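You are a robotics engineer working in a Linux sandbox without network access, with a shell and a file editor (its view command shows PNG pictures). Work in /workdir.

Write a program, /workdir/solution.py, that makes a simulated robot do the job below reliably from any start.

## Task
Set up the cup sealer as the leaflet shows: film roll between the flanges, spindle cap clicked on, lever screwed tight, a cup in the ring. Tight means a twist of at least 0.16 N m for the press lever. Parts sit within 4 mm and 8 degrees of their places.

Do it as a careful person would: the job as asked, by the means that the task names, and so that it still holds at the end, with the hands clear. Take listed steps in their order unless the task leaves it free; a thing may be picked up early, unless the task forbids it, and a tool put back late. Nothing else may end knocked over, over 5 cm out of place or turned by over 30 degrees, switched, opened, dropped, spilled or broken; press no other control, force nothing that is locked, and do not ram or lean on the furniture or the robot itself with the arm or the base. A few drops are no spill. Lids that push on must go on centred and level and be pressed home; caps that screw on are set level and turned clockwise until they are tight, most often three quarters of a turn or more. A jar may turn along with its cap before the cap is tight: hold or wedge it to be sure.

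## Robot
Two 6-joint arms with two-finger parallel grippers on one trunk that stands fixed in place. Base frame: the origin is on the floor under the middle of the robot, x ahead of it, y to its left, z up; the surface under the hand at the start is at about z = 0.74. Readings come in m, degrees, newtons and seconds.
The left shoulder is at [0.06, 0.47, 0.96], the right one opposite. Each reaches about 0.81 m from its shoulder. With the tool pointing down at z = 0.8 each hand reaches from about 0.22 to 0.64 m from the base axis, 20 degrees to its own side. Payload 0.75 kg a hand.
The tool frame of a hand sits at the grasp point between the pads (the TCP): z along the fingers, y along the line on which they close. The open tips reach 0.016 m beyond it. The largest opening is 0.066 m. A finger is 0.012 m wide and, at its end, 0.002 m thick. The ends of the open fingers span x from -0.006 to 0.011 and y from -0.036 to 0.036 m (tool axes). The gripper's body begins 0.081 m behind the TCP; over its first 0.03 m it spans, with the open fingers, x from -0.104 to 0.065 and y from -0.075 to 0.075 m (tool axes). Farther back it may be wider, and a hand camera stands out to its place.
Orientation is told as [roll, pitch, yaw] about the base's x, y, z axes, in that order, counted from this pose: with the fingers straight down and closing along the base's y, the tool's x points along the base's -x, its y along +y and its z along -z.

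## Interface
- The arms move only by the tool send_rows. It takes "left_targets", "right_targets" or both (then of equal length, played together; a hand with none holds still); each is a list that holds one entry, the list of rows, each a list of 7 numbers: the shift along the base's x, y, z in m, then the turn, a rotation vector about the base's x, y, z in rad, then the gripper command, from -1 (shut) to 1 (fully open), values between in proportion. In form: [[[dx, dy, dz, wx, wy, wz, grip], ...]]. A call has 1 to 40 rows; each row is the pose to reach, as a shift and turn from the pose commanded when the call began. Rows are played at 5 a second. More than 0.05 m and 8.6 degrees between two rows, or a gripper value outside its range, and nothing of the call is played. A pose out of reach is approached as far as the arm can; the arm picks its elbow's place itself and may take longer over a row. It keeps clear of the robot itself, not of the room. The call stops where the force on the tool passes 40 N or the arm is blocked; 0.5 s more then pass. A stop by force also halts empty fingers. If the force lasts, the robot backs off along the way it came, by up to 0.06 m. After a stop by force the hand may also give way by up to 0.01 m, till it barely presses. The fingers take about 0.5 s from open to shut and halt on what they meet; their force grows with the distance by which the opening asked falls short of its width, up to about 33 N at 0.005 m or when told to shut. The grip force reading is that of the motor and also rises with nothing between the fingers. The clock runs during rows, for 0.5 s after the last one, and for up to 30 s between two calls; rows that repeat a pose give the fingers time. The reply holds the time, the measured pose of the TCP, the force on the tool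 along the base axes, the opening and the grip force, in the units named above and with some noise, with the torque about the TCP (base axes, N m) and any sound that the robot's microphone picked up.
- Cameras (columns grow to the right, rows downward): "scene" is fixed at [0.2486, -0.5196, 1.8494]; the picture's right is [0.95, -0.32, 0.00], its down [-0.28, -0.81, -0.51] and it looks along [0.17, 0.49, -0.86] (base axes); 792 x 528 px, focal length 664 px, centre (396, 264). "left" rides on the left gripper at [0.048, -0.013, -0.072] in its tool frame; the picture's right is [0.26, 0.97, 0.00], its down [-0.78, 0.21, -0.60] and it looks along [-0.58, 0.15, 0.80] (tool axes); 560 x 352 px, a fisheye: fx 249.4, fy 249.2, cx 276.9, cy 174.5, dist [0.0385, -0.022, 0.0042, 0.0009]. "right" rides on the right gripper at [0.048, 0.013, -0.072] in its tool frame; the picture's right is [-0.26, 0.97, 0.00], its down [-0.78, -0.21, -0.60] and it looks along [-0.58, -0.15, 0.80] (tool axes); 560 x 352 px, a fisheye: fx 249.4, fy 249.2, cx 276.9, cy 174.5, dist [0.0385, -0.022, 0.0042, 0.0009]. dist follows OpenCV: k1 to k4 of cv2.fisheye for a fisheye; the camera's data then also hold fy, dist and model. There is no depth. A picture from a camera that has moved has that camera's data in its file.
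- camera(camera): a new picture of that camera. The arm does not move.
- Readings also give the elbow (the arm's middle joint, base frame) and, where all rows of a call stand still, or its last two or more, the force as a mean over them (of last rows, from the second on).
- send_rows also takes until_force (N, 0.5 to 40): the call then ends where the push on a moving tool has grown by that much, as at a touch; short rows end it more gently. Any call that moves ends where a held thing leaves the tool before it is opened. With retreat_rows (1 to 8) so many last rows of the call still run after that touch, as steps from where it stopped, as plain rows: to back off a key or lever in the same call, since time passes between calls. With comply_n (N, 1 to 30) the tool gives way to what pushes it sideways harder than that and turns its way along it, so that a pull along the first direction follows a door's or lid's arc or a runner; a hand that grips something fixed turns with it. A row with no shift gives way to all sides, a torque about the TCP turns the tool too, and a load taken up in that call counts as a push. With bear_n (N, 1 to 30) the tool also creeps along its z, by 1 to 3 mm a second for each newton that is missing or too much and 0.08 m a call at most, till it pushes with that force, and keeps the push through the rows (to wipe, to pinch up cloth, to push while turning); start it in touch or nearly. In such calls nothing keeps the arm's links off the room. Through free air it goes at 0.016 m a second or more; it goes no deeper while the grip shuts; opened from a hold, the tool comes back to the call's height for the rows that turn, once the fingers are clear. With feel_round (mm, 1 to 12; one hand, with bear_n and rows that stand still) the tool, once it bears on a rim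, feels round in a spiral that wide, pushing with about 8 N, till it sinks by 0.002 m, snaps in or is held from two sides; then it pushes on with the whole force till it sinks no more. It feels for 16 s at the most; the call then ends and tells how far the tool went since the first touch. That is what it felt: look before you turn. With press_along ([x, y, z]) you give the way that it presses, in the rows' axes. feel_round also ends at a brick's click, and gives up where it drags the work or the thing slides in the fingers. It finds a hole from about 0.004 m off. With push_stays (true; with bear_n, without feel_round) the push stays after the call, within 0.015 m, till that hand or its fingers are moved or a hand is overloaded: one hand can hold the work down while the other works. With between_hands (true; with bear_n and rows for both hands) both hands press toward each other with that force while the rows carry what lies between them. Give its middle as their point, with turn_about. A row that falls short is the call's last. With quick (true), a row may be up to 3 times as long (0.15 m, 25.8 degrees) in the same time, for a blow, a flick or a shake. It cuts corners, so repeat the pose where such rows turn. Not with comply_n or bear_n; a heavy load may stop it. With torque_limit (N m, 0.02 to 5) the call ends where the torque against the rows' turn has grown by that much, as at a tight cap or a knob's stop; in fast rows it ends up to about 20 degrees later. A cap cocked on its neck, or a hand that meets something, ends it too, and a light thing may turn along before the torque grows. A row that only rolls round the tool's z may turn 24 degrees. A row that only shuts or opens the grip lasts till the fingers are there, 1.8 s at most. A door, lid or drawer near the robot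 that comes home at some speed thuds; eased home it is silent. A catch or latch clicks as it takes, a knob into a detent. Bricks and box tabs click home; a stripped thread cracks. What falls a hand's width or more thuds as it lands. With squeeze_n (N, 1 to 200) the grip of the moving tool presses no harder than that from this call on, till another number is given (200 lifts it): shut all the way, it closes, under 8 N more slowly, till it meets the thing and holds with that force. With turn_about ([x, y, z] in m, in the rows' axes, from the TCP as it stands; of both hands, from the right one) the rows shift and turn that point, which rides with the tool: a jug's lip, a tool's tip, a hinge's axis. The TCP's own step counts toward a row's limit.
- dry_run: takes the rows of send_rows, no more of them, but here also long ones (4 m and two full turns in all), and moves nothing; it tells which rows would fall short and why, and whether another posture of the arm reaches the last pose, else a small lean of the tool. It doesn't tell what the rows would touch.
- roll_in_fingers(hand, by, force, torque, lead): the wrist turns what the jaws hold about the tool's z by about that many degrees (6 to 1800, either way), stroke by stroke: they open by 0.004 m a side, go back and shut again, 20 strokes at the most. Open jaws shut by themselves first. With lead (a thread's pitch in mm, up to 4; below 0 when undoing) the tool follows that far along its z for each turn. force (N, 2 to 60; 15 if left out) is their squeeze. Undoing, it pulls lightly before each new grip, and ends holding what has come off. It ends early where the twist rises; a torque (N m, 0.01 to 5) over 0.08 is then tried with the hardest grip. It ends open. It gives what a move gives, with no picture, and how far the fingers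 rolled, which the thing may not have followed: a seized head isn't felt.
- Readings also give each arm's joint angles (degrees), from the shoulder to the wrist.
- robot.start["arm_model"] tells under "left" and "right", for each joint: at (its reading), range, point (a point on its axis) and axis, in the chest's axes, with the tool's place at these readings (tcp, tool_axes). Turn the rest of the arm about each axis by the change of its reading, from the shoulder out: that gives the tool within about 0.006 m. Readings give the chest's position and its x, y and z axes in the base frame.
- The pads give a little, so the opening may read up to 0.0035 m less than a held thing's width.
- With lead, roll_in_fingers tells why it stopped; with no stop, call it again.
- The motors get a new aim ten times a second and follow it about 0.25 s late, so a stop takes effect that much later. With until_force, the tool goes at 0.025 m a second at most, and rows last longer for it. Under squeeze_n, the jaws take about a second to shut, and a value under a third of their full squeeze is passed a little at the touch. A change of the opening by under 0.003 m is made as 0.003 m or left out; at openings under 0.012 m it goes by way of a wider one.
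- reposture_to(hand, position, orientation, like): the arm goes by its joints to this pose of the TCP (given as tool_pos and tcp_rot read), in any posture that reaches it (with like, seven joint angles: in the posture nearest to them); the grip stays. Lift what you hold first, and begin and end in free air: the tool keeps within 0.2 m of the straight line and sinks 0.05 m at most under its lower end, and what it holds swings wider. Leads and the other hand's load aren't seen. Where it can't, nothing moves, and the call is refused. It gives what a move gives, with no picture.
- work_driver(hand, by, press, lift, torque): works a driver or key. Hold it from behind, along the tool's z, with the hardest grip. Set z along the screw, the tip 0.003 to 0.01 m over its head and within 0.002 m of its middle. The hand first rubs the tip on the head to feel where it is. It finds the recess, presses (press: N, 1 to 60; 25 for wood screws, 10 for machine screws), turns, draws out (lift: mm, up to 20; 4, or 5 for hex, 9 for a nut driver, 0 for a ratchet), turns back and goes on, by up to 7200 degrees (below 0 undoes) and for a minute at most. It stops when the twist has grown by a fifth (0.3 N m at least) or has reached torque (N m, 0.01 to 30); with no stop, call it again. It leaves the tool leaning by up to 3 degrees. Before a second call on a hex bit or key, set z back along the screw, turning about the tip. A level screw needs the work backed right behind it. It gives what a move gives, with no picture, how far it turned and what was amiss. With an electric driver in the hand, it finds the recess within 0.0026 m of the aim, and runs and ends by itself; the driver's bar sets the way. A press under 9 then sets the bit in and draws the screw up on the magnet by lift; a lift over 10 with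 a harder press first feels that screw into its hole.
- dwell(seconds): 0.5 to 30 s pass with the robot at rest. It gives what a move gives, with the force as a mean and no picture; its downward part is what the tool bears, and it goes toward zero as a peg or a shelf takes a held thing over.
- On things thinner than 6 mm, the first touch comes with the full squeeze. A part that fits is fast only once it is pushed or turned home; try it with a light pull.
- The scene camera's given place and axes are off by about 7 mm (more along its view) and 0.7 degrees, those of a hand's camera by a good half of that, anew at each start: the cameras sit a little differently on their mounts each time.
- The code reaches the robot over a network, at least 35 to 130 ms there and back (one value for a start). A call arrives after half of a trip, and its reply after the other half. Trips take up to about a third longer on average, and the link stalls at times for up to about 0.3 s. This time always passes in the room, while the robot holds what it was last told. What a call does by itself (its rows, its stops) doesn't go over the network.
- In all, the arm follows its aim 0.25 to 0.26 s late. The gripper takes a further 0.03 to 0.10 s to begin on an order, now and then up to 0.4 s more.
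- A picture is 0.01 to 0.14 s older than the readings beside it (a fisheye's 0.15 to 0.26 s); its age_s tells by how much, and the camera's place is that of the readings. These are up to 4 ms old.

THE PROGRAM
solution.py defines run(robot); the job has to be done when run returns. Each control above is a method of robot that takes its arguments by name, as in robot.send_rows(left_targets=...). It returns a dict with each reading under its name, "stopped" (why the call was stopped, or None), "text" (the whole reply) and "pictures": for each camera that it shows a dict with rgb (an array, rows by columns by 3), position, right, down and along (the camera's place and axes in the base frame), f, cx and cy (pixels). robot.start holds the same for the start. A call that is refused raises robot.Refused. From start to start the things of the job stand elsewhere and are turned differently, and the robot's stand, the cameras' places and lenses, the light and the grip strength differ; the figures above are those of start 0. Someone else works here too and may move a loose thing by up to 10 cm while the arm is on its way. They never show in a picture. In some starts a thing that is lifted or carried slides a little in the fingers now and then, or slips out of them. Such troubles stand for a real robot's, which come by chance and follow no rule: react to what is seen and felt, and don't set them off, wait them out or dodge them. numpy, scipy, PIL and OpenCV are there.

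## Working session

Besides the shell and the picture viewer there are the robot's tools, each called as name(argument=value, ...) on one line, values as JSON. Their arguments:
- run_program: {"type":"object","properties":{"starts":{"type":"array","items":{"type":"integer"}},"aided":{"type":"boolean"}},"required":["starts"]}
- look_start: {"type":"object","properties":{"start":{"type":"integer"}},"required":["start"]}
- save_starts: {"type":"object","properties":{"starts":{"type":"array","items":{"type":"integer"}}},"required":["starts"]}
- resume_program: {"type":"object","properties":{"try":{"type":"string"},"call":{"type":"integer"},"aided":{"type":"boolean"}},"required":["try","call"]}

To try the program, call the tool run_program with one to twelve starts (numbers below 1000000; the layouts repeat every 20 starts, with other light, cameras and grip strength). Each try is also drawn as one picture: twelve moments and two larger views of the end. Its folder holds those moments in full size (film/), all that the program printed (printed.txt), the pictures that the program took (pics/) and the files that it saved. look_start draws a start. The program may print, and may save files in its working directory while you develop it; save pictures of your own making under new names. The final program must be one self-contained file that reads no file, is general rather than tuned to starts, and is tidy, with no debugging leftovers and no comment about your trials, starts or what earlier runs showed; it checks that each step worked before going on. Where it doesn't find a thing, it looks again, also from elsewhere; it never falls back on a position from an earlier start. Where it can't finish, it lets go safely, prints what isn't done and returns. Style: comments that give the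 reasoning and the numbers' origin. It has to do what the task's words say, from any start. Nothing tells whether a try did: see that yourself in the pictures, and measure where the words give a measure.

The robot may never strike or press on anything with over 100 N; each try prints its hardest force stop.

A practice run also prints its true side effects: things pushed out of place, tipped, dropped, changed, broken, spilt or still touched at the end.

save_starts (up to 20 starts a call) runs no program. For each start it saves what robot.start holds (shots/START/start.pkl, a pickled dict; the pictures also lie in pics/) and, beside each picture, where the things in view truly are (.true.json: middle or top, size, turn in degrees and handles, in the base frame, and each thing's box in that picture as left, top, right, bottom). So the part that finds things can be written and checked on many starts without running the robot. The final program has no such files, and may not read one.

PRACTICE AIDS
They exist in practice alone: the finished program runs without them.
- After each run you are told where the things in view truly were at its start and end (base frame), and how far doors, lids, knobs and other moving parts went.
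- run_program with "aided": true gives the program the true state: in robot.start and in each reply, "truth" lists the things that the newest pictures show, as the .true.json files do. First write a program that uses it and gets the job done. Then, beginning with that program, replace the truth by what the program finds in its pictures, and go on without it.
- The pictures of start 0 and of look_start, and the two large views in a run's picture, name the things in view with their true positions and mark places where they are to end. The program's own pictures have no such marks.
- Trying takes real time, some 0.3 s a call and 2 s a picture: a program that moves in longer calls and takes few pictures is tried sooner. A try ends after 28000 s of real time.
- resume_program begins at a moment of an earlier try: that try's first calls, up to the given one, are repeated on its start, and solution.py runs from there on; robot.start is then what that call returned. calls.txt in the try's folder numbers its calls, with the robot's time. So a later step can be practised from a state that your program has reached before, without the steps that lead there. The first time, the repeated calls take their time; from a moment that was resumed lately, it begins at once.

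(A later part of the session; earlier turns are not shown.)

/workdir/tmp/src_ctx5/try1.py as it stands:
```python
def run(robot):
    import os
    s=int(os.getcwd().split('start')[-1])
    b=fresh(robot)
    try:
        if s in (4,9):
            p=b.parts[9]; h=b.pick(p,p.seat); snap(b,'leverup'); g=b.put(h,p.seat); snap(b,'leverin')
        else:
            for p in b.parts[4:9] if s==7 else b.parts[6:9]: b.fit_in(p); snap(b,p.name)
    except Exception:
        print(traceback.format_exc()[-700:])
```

resume_program(try="019_start4", call=71)

```text
start 4: the program ran to its end; ended at 602 s after 186 calls; force stops 0; side effects: none; picture: runs/022_start4/film.png
truly, at the start (base frame, m): orange flange middle [0.517, -0.204, 0.788], turned 78.0 degrees; orange flange middle [0.5, -0.285, 0.788], turned 78.0 degrees; film roll middle [0.371, -0.134, 0.776], turned 153.0 degrees; steel roller middle [0.636, 0.313, 0.766], turned 116.0 degrees; blue winder middle [0.565, 0.296, 0.766], turned 90.0 degrees; drip pan middle [0.334, 0.532, 0.756], turned -147.0 degrees; cup ring middle [0.324, 0.269, 0.75], turned -57.0 degrees; plastic cup middle [0.474, 0.261, 0.792], turned -80.0 degrees; spindle cap middle [0.385, -0.283, 0.768], turned -79.0 degrees; press lever middle [0.459, 0.368, 0.753], turned 140.0 degrees; roll rest middle [0.371, -0.134, 0.746], turned -118.0 degrees
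truly, at the end (base frame, m): orange flange middle [0.517, -0.204, 0.788], turned 78.0 degrees; orange flange middle [0.5, -0.285, 0.788], turned 78.0 degrees; film roll middle [0.371, -0.134, 0.776], turned 153.0 degrees; steel roller middle [0.636, 0.313, 0.766], turned 116.0 degrees; blue winder middle [0.565, 0.296, 0.766], turned 90.0 degrees; drip pan middle [0.334, 0.532, 0.756], turned -147.0 degrees; cup ring middle [0.324, 0.269, 0.75], turned -57.0 degrees; plastic cup middle [0.474, 0.261, 0.792], turned -80.0 degrees; spindle cap middle [0.385, -0.283, 0.768], turned -79.0 degrees; press lever middle [0.528, 0.05, 1.092], turned 96.0 degrees
```

```bash
cd /workdir; grep -v "grip \|settle\|fit f" runs/022*/log.txt | cut -c1-190 | tail -n +17
```

```text
 352.8 16 z -0.8 ang -37.8 F [ 3.  -4.4  2. ] T [-5. -7. 20.] open 29.1 
 361.3 17 z 1.6 ang -37.4 F [-8.8  1.3  0. ] T [-28.   4.  16.] open 29.1 
 370.2 18 z -0.8 ang -37.5 F [-11.5   1.8   0.9] T [-21.  11.  24.] open 28.9 
 379.1 19 z -0.5 ang -37.9 F [-12.7   6.3  -0.3] T [ 1.  8. 21.] open 28.7 
 387.8 20 z 0.2 ang -37.5 F [-11.1   3.5   0.5] T [-22.  18.  25.] open 28.7 
 397.1 21 z -0.5 ang -37.7 F [-1.8  0.6  2.5] T [-19.  10.  -5.] open 28.7 
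 401.3    lever short -1.1 tilt 0.5
 405.9 22 z 0.9 ang -37.7 F [15.2 -9.  10.6] T [ 13.  -3. -19.] open 28.9 
 414.5 23 z -0.8 ang -37.8 F [ 7.3 -2.5  4.8] T [ 24.  12. -14.] open 29.1 
 423.0 24 z 0.9 ang -37.3 F [-7.1  0.6  0.3] T [-21.  -2.  21.] open 29.1 
 427.2    lever short -1.7 tilt 0.8
 432.2 25 z 0.6 ang -37.4 F [ 5.8 -4.7  5.1] T [-13.   3.   8.] open 29.1 
 440.7 26 z -2.9 ang -37.8 F [ 4.8 -1.5  4.5] T [ 7.  6. -7.] open 28.7 
 450.5 27 z -0.5 ang -37.7 F [-0.4 -0.8  0.3] T [ 0. 16. 12.] open 28.7 
 454.7    lever short -2.1 tilt 0.2
 454.7 SNAP s27 call 185 wall 195 cpu 2 rss 135 MB send_rows 185 camera 3
 459.7 28 z 1.2 ang -37.9 F [10.7 -3.7  8.3] T [ 15.  19. -16.] open 28.7 
 468.4 29 z 1.6 ang -37.7 F [-0.4 -1.2  4.1] T [-17.   0.  16.] open 28.7 
 477.6 30 z 0.4 ang -37.4 F [-3.9 -0.8  1.3] T [-13.  -3.  18.] open 29.1 
 481.9    lever short -2.4 tilt 0.5
 486.5 31 z -2.5 ang -38.2 F [ 8.3 -4.4  5.2] T [12.  7. -7.] open 29.1 
 495.1 32 z 0.1 ang -37.9 F [ 8.1 -3.5  5.3] T [-14.   5. -11.] open 29.1 
 503.8 33 z 0.5 ang -37.8 F [ 7.9 -3.7  6.1] T [ -4.  16. -20.] open 29.1 
 508.0    lever short -2.9 tilt 0.4
 512.5 34 z 1.4 ang -37.5 F [-1.1 -1.4  2.3] T [-26.   4.  18.] open 28.7 
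 521.4 35 z 0.4 ang -37.9 F [11.6 -2.7  9.4] T [ 16.  10. -21.] open 28.7 
 530.1 36 z -1.5 ang -37.7 F [-7.2  3.2  0.5] T [-16.  10.  22.] open 28.7 
 534.3    lever short -3.6 tilt 0.7
 538.9 37 z 1.2 ang -37.5 F [ 5.5 -3.8  5.6] T [-18.   4. -18.] open 28.9 
 547.5 38 z -1.2 ang -37.9 F [ 6.7 -3.6  6.3] T [  7.   1. -15.] open 29.1 
 556.2 39 z -0.5 ang -37.8 F [ 7.  -1.9  5.9] T [  7.   2. -21.] open 29.1 
 560.4    lever short -3.8 tilt 0.4
 564.9 40 z 1.4 ang -37.5 F [ 4.9 -0.6  5.4] T [  2.  11. -24.] open 29.1 
 573.6 41 z 1.4 ang -37.1 F [ 6.1 -6.5  7. ] T [3. 2. 4.] open 28.7 
 583.2 42 z -0.9 ang -37.7 F [-8.4  2.2  0.1] T [-22.  -8.  22.] open 28.7 
 587.6    lever short -4.4 tilt 0.6
 592.1 43 z -0.4 ang -37.5 F [-5.7  1.   0.3] T [-22.  14.  22.] open 28.7 
 596.5 SNAP s43 call 254 wall 310 cpu 3 rss 166 MB send_rows 294 camera 7
 601.7   line l err [-0.8 -0.5  1.5] F [ 0.8 -1.9  0.5] q [ 32.   5.  99. 101.  23.  74.]
```

```bash
cd /workdir; ls; wc -l src/*.py; cat build.sh; cat src/try1.py; cat src/dbg.py
```

```text
__pycache__
ba0.py
build.sh
chk.py
data.py
dev.py
finger_fit.py
fm.py
kin.py
modelfit.py
mont.py
off.py
partfit.py
pics
plantest.py
prof.py
runs
sealer_fit.py
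sealer_fit2.py
shots
solution.py
src
start0
t.py
tmp
why.py
   103 src/a_geom.py
   161 src/b_shape.py
    86 src/base0.py
   277 src/c_view.py
    81 src/d_arm.py
    91 src/dbg.py
   145 src/e_models.py
    23 src/exp1.py
    62 src/exp2.py
    33 src/exp3.py
    31 src/exp4.py
    62 src/exp5.py
    42 src/exp6.py
    46 src/exp7.py
    20 src/exp8.py
    95 src/f_room.py
    76 src/g_calibration.py
   253 src/h_hand.py
    12 src/head.py
    40 src/i_scene.py
   188 src/j_parts.py
   116 src/k_kit.py
   156 src/l_plan.py
   349 src/m_job.py
    22 src/try1.py
  2570 total
#!/bin/bash
# build.sh [extra files]: solution.py = modules + extras
cd /workdir; cat src/head.py src/[a-z]_*.py "$@" > solution.py; python3 -m py_compile solution.py
def run(robot):
    b=restore(robot,'019*/lever2'); p=b.P['lever']; h=b.hands[1]
    try:
        S=b.calibration.sealer()@p.seat.place; g=Guide(h,p.seat,spin_of(p,inv(S)@p.pose)); base=g.tool(g.short); ax=S[:3,3]
        def at(a): return turned(base,EZ*a*DEG,ax)
        def tq(): return np.array(h.reply['left_wrist_torque'])
        def ang(): return rot_vector(h.tool[:3,:3]@base[:3,:3].T)[2]/DEG
        def state(l): say(l,'z %.1f'%((h.tool[2,3]-base[2,3])*1000),'ang %.1f'%ang(),'F',h.force,'T',(tq()*100).round(),'open %.1f'%(h.opening*1000),h.reply['stopped'] or '')
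        a0=0
        for k in range(44):
            try: h.trace([at(a0+(-38-a0)*s) for s in np.r_[0,eased(1.2)]],g.way*1,**({'torque_limit':.3} if k>18 else {}))
            except Stopped as e: pass
            state('%d'%k)
            h.held=None; h.set_grip(.042,2); a0=5; a1=ang()
            h.trace([at(a1+(5-a1)*s) for s in eased(1.0)])
            if k%3==0 and k>20:
                v=[h.look()]; f=p.fit(v,S@shift((0,0,.0)),1*MM,1*DEG,3*MM,1*DEG); say('   lever short %.1f tilt %.1f'%((f.pose[2,3]-S[2,3])*1000,math.acos(f.pose[2,2])/DEG))
            if k in(27,43): snap(b,'s%d'%k)
            h.set_grip(0,3)
        h.set_grip(.045,3); h.line(h.tool@shift((0,0,-.06)))
    except Exception:
        print(traceback.format_exc()[-700:])

# ---- development hooks
import pickle, traceback, time, resource
WALL={}; T0=time.time()
def usage(): return 'wall %.0f cpu %.0f rss %.0f MB '%(time.time()-T0,time.process_time(),resource.getrusage(0).ru_maxrss/1024)+' '.join('%s %.0f'%kv for kv in WALL.items())
from PIL import Image, ImageDraw
np.set_printoptions(precision=1, suppress=True, linewidth=200)
class DBG: n=0; robot=None; t=0; bench=None; log=open('log.txt','w')
def say(*a): print('%6.1f'%DBG.t,*a,file=DBG.log,flush=True)
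def dump(fit,label):
    ims=[]
    for o,sure in fit.found:
        v=o.view; im=cv2.resize(v.rgb,None,fx=1.5,fy=1.5,interpolation=cv2.INTER_CUBIC).copy()
        for p,s in zip(o.pixels,sure):
            q=(p+.5)*1.5-.5; cv2.circle(im,(int(q[0]*16),int(q[1]*16)),11,(0,255,0) if s>.5 else (255,0,255),-1,cv2.LINE_AA,4)
        f=getattr(v,'fit',None)
        if f is not None and f is not fit:
            for o2,sure2 in f.found:
                for p in o2.pixels:
                    q=(p+.5)*1.5-.5; cv2.circle(im,(int(q[0]*16),int(q[1]*16)),8,(0,200,255),-1,cv2.LINE_AA,4)
        ims.append(im[::-1,::-1])
    if ims:
        DBG.n+=1; I=Image.fromarray(np.concatenate(ims,axis=1)); ImageDraw.Draw(I).text((3,3),'%d %s'%(DBG.n,label),fill=(255,255,0)); I.save('f%03d.jpg'%DBG.n,quality=88)
    return DBG.n
_track=track; DBG.on=False
def track(views,shape,*a,**k):
    f=_track(views,shape,*a,**k)
    if DBG.on and shape is not SEALER:
        import sys
        fr=sys._getframe(1); who=fr.f_code.co_name+'<'+fr.f_back.f_code.co_name
        if 'find' not in who: say('  fit f%03d'%dump(f,who),who,'share %.2f support %.0f z'%(f.share,f.support),f.x,'sealer',' '.join('-' if getattr(v,'fit',None) is None else '%.2f/%.0f'%(v.fit.share,v.fit.support) for v in views))
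    return f
_note=Hand.note
def note(self,r):
    _note(self,r); DBG.t=r['time']
    extra=[l for l in r['text'].split('\n') if l and not l.startswith(('time','left','right','chest'))]
    if extra and DBG.on and self.side=='left': say('  TEXT',' | '.join(extra)[:300])
Hand.note=note
def wrapm(cls,name,after):
    f=getattr(cls,name)
    def g(self,*a,**k):
        r=f(self,*a,**k)
        if DBG.on: after(self,r,*a,**k)
        return r
    setattr(cls,name,g)
def err(h,T): return (h.tool[:3,3]-T[:3,3])*1000
wrapm(Hand,'line',lambda h,r,T,*a,**k: say('  line',h.side[0],'err',err(h,T),'F',h.force,'q',(h.q/DEG).round()))
wrapm(Hand,'settle',lambda h,r,T,*a,**k: say('  settle %.1f'%(r*1000),err(h,T)))
wrapm(Hand,'wiggle',lambda h,r,T,p,w,rad,F: say('  wiggle',rad,F,err(h,T),'F',h.force))
wrapm(Hand,'travel',lambda h,r,q,*a,**k: say('  travel',h.side[0],(q/DEG).round(),'err',(h.q-q)/DEG))
wrapm(Hand,'set_grip',lambda h,r,*a,**k: say('  grip %.1f force %.1f'%(h.opening*1000,h.reply[h.side+'_finger_force'])))
wrapm(Guide,'enter',lambda g,r: say(' enter',r,'depth %.1f'%((g.seat.mouth-g.short)*1000)))
wrapm(Guide,'slide',lambda g,r,end: say(' slide to %.1f: short %.1f'%(end*1000,g.short*1000)))
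_cg=choose_grip
def choose_grip(hands,part,seat):
    r=_cg(hands,part,seat)
    if r[1]: say('choose',part.name,'%.2f'%r[0],r[1].side,part.grips.index(r[2]),'p',r[3][:3,3]*1000,'z',r[3][:3,2])
    return r
_cs=choose_slide
def choose_slide(hands,part,short):
    r=_cs(hands,part,short)
    if r[2]: say('slide',part.name,'%.2f'%r[0],'to %.0f'%(r[1]*1000),r[2].side,part.grips.index(r[3]),'p',r[4][:3,3]*1000,'z',r[4][:3,2])
    return r

class Counter:
    def __init__(s,r,n=0): s.r=r; s.n=n; s.start=r.start; s.Refused=r.Refused
    def __getattr__(s,k):
        f=getattr(s.r,k)
        def g(**a):
            s.n+=1; t=time.time(); r=f(**a); WALL[k]=WALL.get(k,0)+time.time()-t; return r
        return g
def snap(b,name):
    H={h.side:dict(mount=h.mount,wood=h.wood,command=h.command,grip=h.grip,width=h.width,held=h.held and h.held.name,fr=vars(h.friction),reply={k:v for k,v in h.reply.items() if k!='pictures'}) for h in b.hands}
    st=dict(n=b.robot.n,cal=vars(b.calibration),H=H,parts={p.name:(p.pose,p.in_hand) for p in b.parts+[b.block]},things={k:(vars(s),T) for k,(s,T) in b.room.things.items()})
    pickle.dump(st,open('%s.pkl'%name.replace(' ','_'),'wb')); say('SNAP',name,'call',b.robot.n,usage())
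def restore(robot,path):
    import glob
    st=pickle.load(open(glob.glob('/workdir/runs/'+path+'.pkl')[0],'rb'))
    b=Bench.__new__(Bench); b.robot=Counter(robot,st['n']); b.robot.start=st['H']['left']['reply']; b.room=Room(); b.calibration=Calibration(0,0,0); vars(b.calibration).update(st['cal'])
    b.parts,b.block=make_parts(),make_block(); P={p.name:p for p in b.parts+[b.block]}
    for k,(pose_,ih) in st['parts'].items(): P[k].pose,P[k].in_hand=pose_,ih
    for k,(v,T) in st['things'].items():
        s=Shape.__new__(Shape); vars(s).update(v); b.room.things[k]=({'sealer':SEALER,'leaflet':LEAFLET,'furniture':FURNITURE}.get(k) or (P[k].shape if k in P else s),T)
    b.hands=[Hand(b.robot,side,b.room,b.calibration) for side in ('right','left')]
    for h,o in (b.hands,b.hands[::-1]):
        d=st['H'][h.side]; h.other=o; h.mount,h.wood,h.command,h.grip,h.width=d['mount'],d['wood'],d['command'],d['grip'],d['width']; h.held=P.get(d['held']); vars(h.friction).update(d['fr']); h.announce()
    DBG.on=True; b.P=P
    return b
def fresh(robot):
    b=Bench(Counter(robot)); b.survey(); DBG.on=True; snap(b,'survey'); b.P={p.name:p for p in b.parts}; return b
wrapm(Poke,'__init__',lambda k,r,h,part,short: say('poke',part.name,h.side,'merit %.2f rating %.2f short %.0f end %.0f'%(k.merit,k.rating,short*1000,k.end*1000),k.path[0][:3,2],k.path[-1][:3,2]))
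```

```bash
cd /workdir; cat src/m_job.py
```

```text
# ---------------------------------------------------------------- looking, picking and placing

PARK = {side: inverse(side, pose(DOWN, (0.28, SHOULDER[side][1], 1.15))) for side in SENSE}


class Bench:
    """The two hands and what they know of the table."""

    def __init__(self, robot):
        self.robot, self.room = robot, Room()
        scene = View(robot.start["pictures"]["scene"])
        place, share = find_sealer(scene)
        self.calibration = Calibration(*place)
        self.room.things.update(sealer=(SEALER, self.calibration.sealer()), leaflet=(LEAFLET, find_leaflet(scene)))
        self.hands = [Hand(robot, side, self.room, self.calibration) for side in ("right", "left")]
        for hand, other in (self.hands, self.hands[::-1]):
            hand.other = other
            view = View(robot.start["pictures"][hand.side])
            hand.mount = fit_mount(hand.side, view, hand.opening)[0]
            hand.study(view)
        for hand in self.hands:
            hand.reposture(PARK[hand.side])
        self.parts, self.block = make_parts(), make_block()

    # -- looking

    def use(self, hand):
        """One arm works at a time; the other waits over its own side of the table."""
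        other = hand.other
        if other.held is None and effort(other.q - PARK[other.side]) > 0.08:
            other.travel(PARK[other.side])
        return hand

    def peek(self, hand, postures):
        """A picture from the first of these postures that can be reached, as a list of one view or none."""
        hand.grip = OPEN
        for q in postures[:3]:
            try:
                hand.travel(q)
            except NoPath:
                continue
            return [hand.look()]
        return []

    def tour(self, hand):
        """Pictures of the sealer in unlike postures, for the calibration, and then of the hand's side of the table."""
        side, views, used = -SENSE[self.use(hand).side], [], [hand.q]
        for target, way in (((-0.03, 0, 0.18), (0.5, -0.6 * side, -0.6)), ((0.03, 0.06 * side, 0.2), (0.1, -0.7 * side, -0.7)),
                            ((-0.08, 0, 0.15), (0.4, -0.8 * side, -0.5))):
            Q = viewpoints(hand, apply(self.calibration.sealer(), target), [way], (0.3, 0.36))
            views += self.peek(hand, sorted(Q, key=lambda q: -min(norm(q - u) for u in used)) if views else Q)
            used.append(hand.q)
        for x, y in ((0.34, 0.2), (0.52, 0.22), (0.68, 0.22), (0.66, 0.42), (0.5, 0.42), (0.34, 0.4)):
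            views += self.overlook(hand, (x, self.calibration.sealer()[1, 3] + side * y))
        return views

    def overlook(self, hand, place):
        target, ways = np.array([*place, TABLE + 0.01]), np.array([(0, 0, -1), (0.25, 0, -1), (0.5, 0, -1)])
        hidden = [self.room.hidden(target - 0.34 * way, target[None], self.room.own[hand.side])[0] for way in ways]
        return self.peek(hand, viewpoints(hand, target, ways, (0.34, 0.38), 0.1 * np.arange(3) + hidden))

    def survey(self):
        """Find every part. Until they are known, the hands stay above the tallest of them."""
        self.room.floor = TABLE + 0.21
        seen = {hand: self.tour(hand) for hand in self.hands}
        self.room.floor = TABLE
        for hand, views in seen.items():
            for view in views:
                view.pose = self.calibration.tool(hand.side, view.read[hand.side]) @ hand.mount
                view.doubt = np.diag(Calibration.LEFT_OVER)
        self.room.things["leaflet"] = (LEAFLET, refit_leaflet(seen[self.hands[0]], self.room.things["leaflet"][1]))
        for hand, views in seen.items():
            for view in views:
                view.blockers.update({name: self.room.things[name] for name in ("sealer", "leaflet")})
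            hand.wood = wood_tone(views)
            for view in views:
                view.wood = hand.wood
        finder, found = Finder(sum(seen.values(), [])), []
        for part in self.parts + [self.block]:
            fit = finder.find(part, found, 12)
            if fit is not None:
                part.pose = fit.pose
                found.append(part)
                for view in finder.views:
                    view.blockers[part.name] = (part.shape, part.pose)
        inner, roll, outer, cap = self.parts[:4]
        # They come lying the way they go on: the flanges' hubs apart, the roll's mark and the cap's closed end to the right.
        if inner in found and outer in found and inner.pose[1, 2] < outer.pose[1, 2]:
            inner.pose, outer.pose = outer.pose, inner.pose
        for part in (roll, cap):
            if part in found and part.pose[1, 2] < 0:
                part.pose = turned(part.pose, math.pi * part.pose[:3, 0], part.middle)
        for part in found:
            self.record(part, part.pose, True)

    def record(self, part, T, on_table=False):
        part.pose = T
        self.room.things[part.name] = (part.shape, T)
        if on_table and part.its_rest() is not None:
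            self.room.things[part.name + " rest"] = part.its_rest()

    def side_view(self, hand, part, unlike=(), target=None):
        """A close picture that shows much of a part, along a way well apart from the given ones."""
        target = part.middle if target is None else target
        ways = np.array([(math.cos(a) * math.cos(b), math.sin(a) * math.cos(b), -math.sin(b))
                         for b, count in ((88 * DEG, 1), (62 * DEG, 8), (40 * DEG, 14), (20 * DEG, 18))
                         for a in np.arange(count) * 2 * math.pi / count])
        own = [name for name in self.room.things if name.startswith(hand.side)]
        costs = []
        for way in ways:
            points = apply(part.pose, part.shape.edges(apply(inv(part.pose), target - 0.25 * way))[0][::4])
            hidden = self.room.hidden(target - 0.25 * way, points, (*own, part.name)).mean()
            alike = max([0] + [1 - math.sqrt(max(0, 1 - (way @ other) ** 2)) / 0.75 for other in unlike])
            costs.append(1.5 * hidden + 1.2 * alike)
        return self.peek(hand, viewpoints(hand, target, ways, (0.18, 0.23, 0.29, 0.36), costs))

    def close_fit(self, hand, part, views):
        """Fit a resting part in views of which the last is the hand's present one. Also gives the pose for that hand's use."""
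        fit = part.fit(views, part.pose, 3 * MM, 2.5 * DEG, 2 * MM, 2 * DEG)
        if not fit.believable:
            raise Trouble("the %s is not where it was" % part.name)
        self.record(part, fit.pose)
        return hand.tool @ hand.mount @ inv(views[-1].pose) @ fit.seen[-1]

    # -- picking

    def take(self, hand, part, grips, in_part, views):
        """Grip a part that has just been seen in these views."""
        back = shift((0, 0, -STAND_OFF))
        hand.grip = grips.opening
        self.use(hand).travel(hand.posture(part.pose @ in_part @ back))
        tool = self.close_fit(hand, part, views + [hand.look()]) @ in_part
        hand.line(tool @ shift((0, 0, -0.03)))
        hand.settle(tool @ shift((0, 0, -0.03)), along=tool[:3, 2], tolerance=1.5 * MM, tries=2)
        hand.line(tool, 0.03)
        hand.settle(tool, tolerance=1.5 * MM, tries=2)
        hand.set_grip(0.0, 6)
        if not -0.0045 < hand.opening - grips.width < 0.004:
            width = hand.opening
            self.back_off(hand, grips.opening)
            raise Trouble("the fingers closed to %.0f mm on the %s" % (width / MM, part.name))
        hand.held, hand.width, part.in_hand = part, grips.width, inv(in_part)
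        part.in_hand[[0, 2], 3] += apply(inv(hand.tool), tool[:3, 3])[[0, 2]]

    def back_off(self, hand, opening):
        hand.held = None
        hand.set_grip(min(opening, OPEN), 4)
        hand.line(hand.tool @ shift((0, 0, -STAND_OFF)), 0.05)

    def check_hold(self, hand, views):
        """Find how the held part sits in the fingers. The pictures are true to the sealer, so what the hand's own
        readings err by is taken up here too."""
        part, tool, carried = hand.held, hand.tool, []
        for view in views:
            # The hand may have moved since a picture was taken; the picture moves with it.
            move = tool @ inv(self.calibration.tool(hand.side, view.read[hand.side]))
            carried.append(copy.copy(view))
            carried[-1].pose = move @ view.pose
            carried[-1].blockers = {name: (shape, move @ T) for name, (shape, T) in view.blockers.items()}
        # Flat pads leave it free to slide along them and to turn about the line on which they close.
        spread = np.diag([1.5 * DEG, 3 * DEG, 1.5 * DEG, 2.5 * MM, 1.2 * MM, 2.5 * MM])
        fit = track(carried, part.shape, tool, spread, part.in_hand, (part.name,))
        if fit.share < 0.35 or fit.support < 15:
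            return False
        part.in_hand = inv(tool) @ fit.pose
        hand.announce()
        return True

    def watch(self, hand, target):
        """Have the idle hand look at the held part from two sides, and then make way."""
        views = [hand.look()]
        for _ in range(2):
            views += self.side_view(hand.other, hand.held, [unit(target - v.pose[:3, 3]) for v in views[1:]], target)
        if not self.check_hold(hand, views):
            raise Trouble("the %s is not in the fingers as it was" % hand.held.name)
        self.use(hand)

    def pick(self, part, seat):
        rating, hand, grips, in_part = choose_grip(self.hands, part, seat)
        if rating < -1:
            raise Trouble("no grip serves for the %s" % part.name)
        views = self.side_view(self.use(hand), part, [(part.pose @ in_part @ hand.mount)[:3, 2]])
        self.close_fit(hand, part, views)
        rating, hand, grips, in_part = choose_grip([hand], part, seat)
        self.take(hand, part, grips, in_part, views)
        hand.friction.doubt(0.2 * DEG)
        hand.line(shift(EZ * LIFT) @ hand.tool, 0.04)
        self.check_hold(hand, [hand.look()])
        return hand

    # -- placing

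    def put(self, hand, seat):
        """Put the held part in the mouth of a seat; gives the guide along which it goes on."""
        part = hand.held
        ratings = rate_placing(hand, part, seat, spun(part, inv(part.in_hand)[None]), hand.width)[..., 0]
        variant, k = best_index(ratings)
        if ratings[variant, k] < -0.2:
            raise Trouble("held like this, the %s can't be put in" % part.name)
        guide = Guide(hand, seat, spun(part, np.eye(4)[None])[k, 0], variant)
        hand.travel(hand.posture(shift(self.calibration.sealer()[:3, :3] @ seat.aside) @ guide.tool(seat.mouth + RUN_UP)))
        for attempt in range(3):
            self.watch(hand, apply(part.pose, seat.nose))
            if seat.aside.any():
                hand.line(guide.tool(seat.mouth + RUN_UP), 0.04)
            hand.line(guide.tool(seat.mouth + 0.006), 0.03)
            hand.settle(guide.tool(seat.mouth + 0.006), guide.nose, along=guide.way, tries=4)
            if guide.enter():
                return guide
            hand.line(guide.tool(seat.mouth + RUN_UP), 0.03)
        raise Trouble("the %s doesn't go in" % part.name)

    def let_go(self, hand):
        self.back_off(hand, hand.width + 0.012)

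    def measure(self, hand, part, seat):
        """How far a part is short of its seat, from the hand's present picture and one from aside."""
        views = [hand.look()]
        views += self.side_view(hand, part, [unit(part.middle - views[0].pose[:3, 3])])
        fit = part.fit(views, part.pose, 3 * MM, 3 * DEG, 3 * MM, 3 * DEG)
        if not fit.believable:
            raise Trouble("the %s isn't seen where it was put" % part.name)
        self.record(part, fit.pose)
        place = self.calibration.sealer() @ seat.place
        miss = apply(place, part.centre) - part.middle
        way = self.calibration.sealer()[:3, :3] @ seat.way
        print('   %s: short %.1f aside %.1f tilt %.1f'%(part.name, miss@way/MM, norm(miss-way*(miss@way))/MM, norm(swing(place[:3,2],part.pose[:3,2]))/DEG))
        return miss @ way, views

    def poke(self, part, short, views, press):
        """Push a part on with a fingertip. At its seat, press(hand, tool pose, way) does the rest."""
        poke = max((Poke(hand, part, short) for hand in self.hands), key=lambda poke: poke.merit)
        if poke.merit < -1:
            raise Trouble("neither hand can push the %s further" % part.name)
        hand, planned = self.use(poke.hand), part.pose
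        hand.set_grip(part.spread)
        before, back = shift(-Poke.GAP * poke.way), shift((0, 0, -STAND_OFF))
        hand.travel(hand.posture(before @ poke.path[0] @ back))
        change = shift(apply(self.close_fit(hand, part, views + [hand.look()]), part.centre) - apply(planned, part.centre))
        path = [change @ T for T in poke.path]
        hand.line(before @ path[0], 0.04)
        hand.settle(before @ path[0], tolerance=1.5 * MM, tries=2)
        hand.trace([before @ path[0]] + [between(a, b, share) for a, b in zip([before @ path[0]] + path, path) for share in (0.5, 1)], poke.way)
        if poke.end == 0:
            press(hand, path[-1], poke.way)
        self.record(part, shift((short - poke.end) * poke.way) @ part.pose)
        hand.line(before @ path[-1], 0.03)
        hand.line(before @ path[-1] @ back, 0.04)

    def set_down(self, hand, place):
        tool = place @ inv(hand.held.in_hand)
        hand.travel(hand.posture(shift(EZ * LIFT) @ tool))
        hand.line(shift(EZ * 0.008) @ tool, 0.04)
        hand.settle(shift(EZ * 0.008) @ tool, tolerance=1.5 * MM, tries=2)
        hand.line(tool, 0.015, push=-0.5 * EZ)
        self.let_go(hand)

    def turn_round(self, part):
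        """Set a part down again, turned so that a grip serves for putting it in."""
        trial, places, back = copy.copy(part), [], inv(self.calibration.sealer())
        for x, y, yaw in grid((-0.04, 0, 0.04, 0.08), (-0.04, 0, 0.04), np.arange(60, 301, 30) * DEG):
            trial.pose = shift((x, y, 0)) @ turned(part.pose, yaw * EZ, part.middle)
            points = apply(trial.pose, part.shape.balls[:, :3]) + 0.02 * EZ
            if self.room.distance(np.r_[points, points - 0.012 * EZ], (part.name, "furniture"), -1).min() > 0.015:
                places.append((back @ trial.pose, min(1.0, choose_grip(self.hands, trial, part.entry)[0]) - 2 * math.hypot(x, y)))
        places = sorted((place for place in places if place[1] > 0), key=lambda place: -place[1])[:12]
        if not places:
            raise Trouble("no grip serves for the %s, however it lies" % part.name)
        seat = Seat(places[0][0], -EZ, 20, others=places[1:])
        hand = self.pick(part, seat)
        variant = best_index(rate_placing(hand, part, seat, inv(part.in_hand)[None], hand.width))[0]
        self.set_down(hand, self.calibration.sealer() @ seat.places[variant])

    def fit_in(self, part):
        if not part.is_round and choose_grip(self.hands, part, part.entry)[0] < 0.3:
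            self.turn_round(part)
        hand = self.pick(part, part.entry)
        guide = self.put(hand, part.entry)
        if part.entry is not part.seat:
            guide.slide(0.0)
            guide = Guide(hand, part.seat, np.eye(4))
        guide.slide(guide.furthest())
        self.let_go(hand)
        for _ in range(5):
            short, views = self.measure(hand, part, part.seat)
            if short < 2.5 * MM:
                return
            if len(part.buttons):
                self.poke(part, short, views, lambda hand, tool, way: hand.trace([shift(2 * MM * way) @ tool] * 4, 2.5 * way))
                continue
            rating, end, hand, grips, in_part = choose_slide(self.hands, part, short)
            if rating < -1:
                raise Trouble("neither hand can take the %s further" % part.name)
            self.take(hand, part, grips, in_part, views)
            guide = Guide(hand, part.seat, spin_of(part, inv(self.calibration.sealer() @ part.seat.place) @ part.pose))
            guide.slide(end)
            self.let_go(hand)


class Guide:
    """The line along which a held part goes into its seat, as tool poses."""

    def __init__(self, hand, seat, spin, variant=0):
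        self.hand, self.part, self.seat, self.spin, self.variant = hand, hand.held, seat, spin, variant

    def tool(self, short):
        return self.hand.calibration.sealer() @ self.seat.short_by(short, self.variant) @ self.spin @ inv(self.part.in_hand)

    @property
    def way(self):
        return self.hand.calibration.sealer()[:3, :3] @ self.seat.way

    @property
    def nose(self):
        return apply(self.part.in_hand, self.seat.nose)

    @property
    def short(self):
        return (apply(self.tool(0), self.nose) - apply(self.hand.tool, self.nose)) @ self.way

    def enter(self):
        """Go into the mouth. The arm is soft, so a miss only presses lightly; then the part is wiggled in."""
        hand, mouth = self.hand, self.seat.mouth
        depth = min(mouth, 0.01)
        hand.line(self.tool(mouth - depth), 0.015, push=np.zeros(3))
        for radius in (2 * MM, 4 * MM, 6 * MM):
            if self.short < mouth - 0.55 * depth:
                return True
            hand.wiggle(self.tool(mouth - 0.5 * depth), self.nose, self.way, radius, 2.0)
        return self.short < mouth - 0.55 * depth

    def furthest(self):
        """How near to its seat the hand can bring the part in comfort."""
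        safe = min(self.seat.safe, self.short)
        for end in np.arange(0, safe, 0.006):
            places = np.array([self.tool(d) for d in np.linspace(safe, end, 4)]) @ self.part.in_hand
            if rate_moving(self.hand, self.part, places, inv(self.part.in_hand)[None], self.hand.width)[0] > 0.5:
                return end
        return max(safe, 0.0)

    def slide(self, end):
        """Go on to `end` short of the seat; right into the seat it is pressed lightly."""
        hand = self.hand
        hand.line(self.tool(end), 0.04, self.tool(self.short), self.way * (3.0 if end == 0 else 0.5))
        for force in (3.0, 6.0):
            if self.short > end + 3 * MM:
                hand.wiggle(self.tool(end), self.nose, self.way, 2 * MM, force)
```

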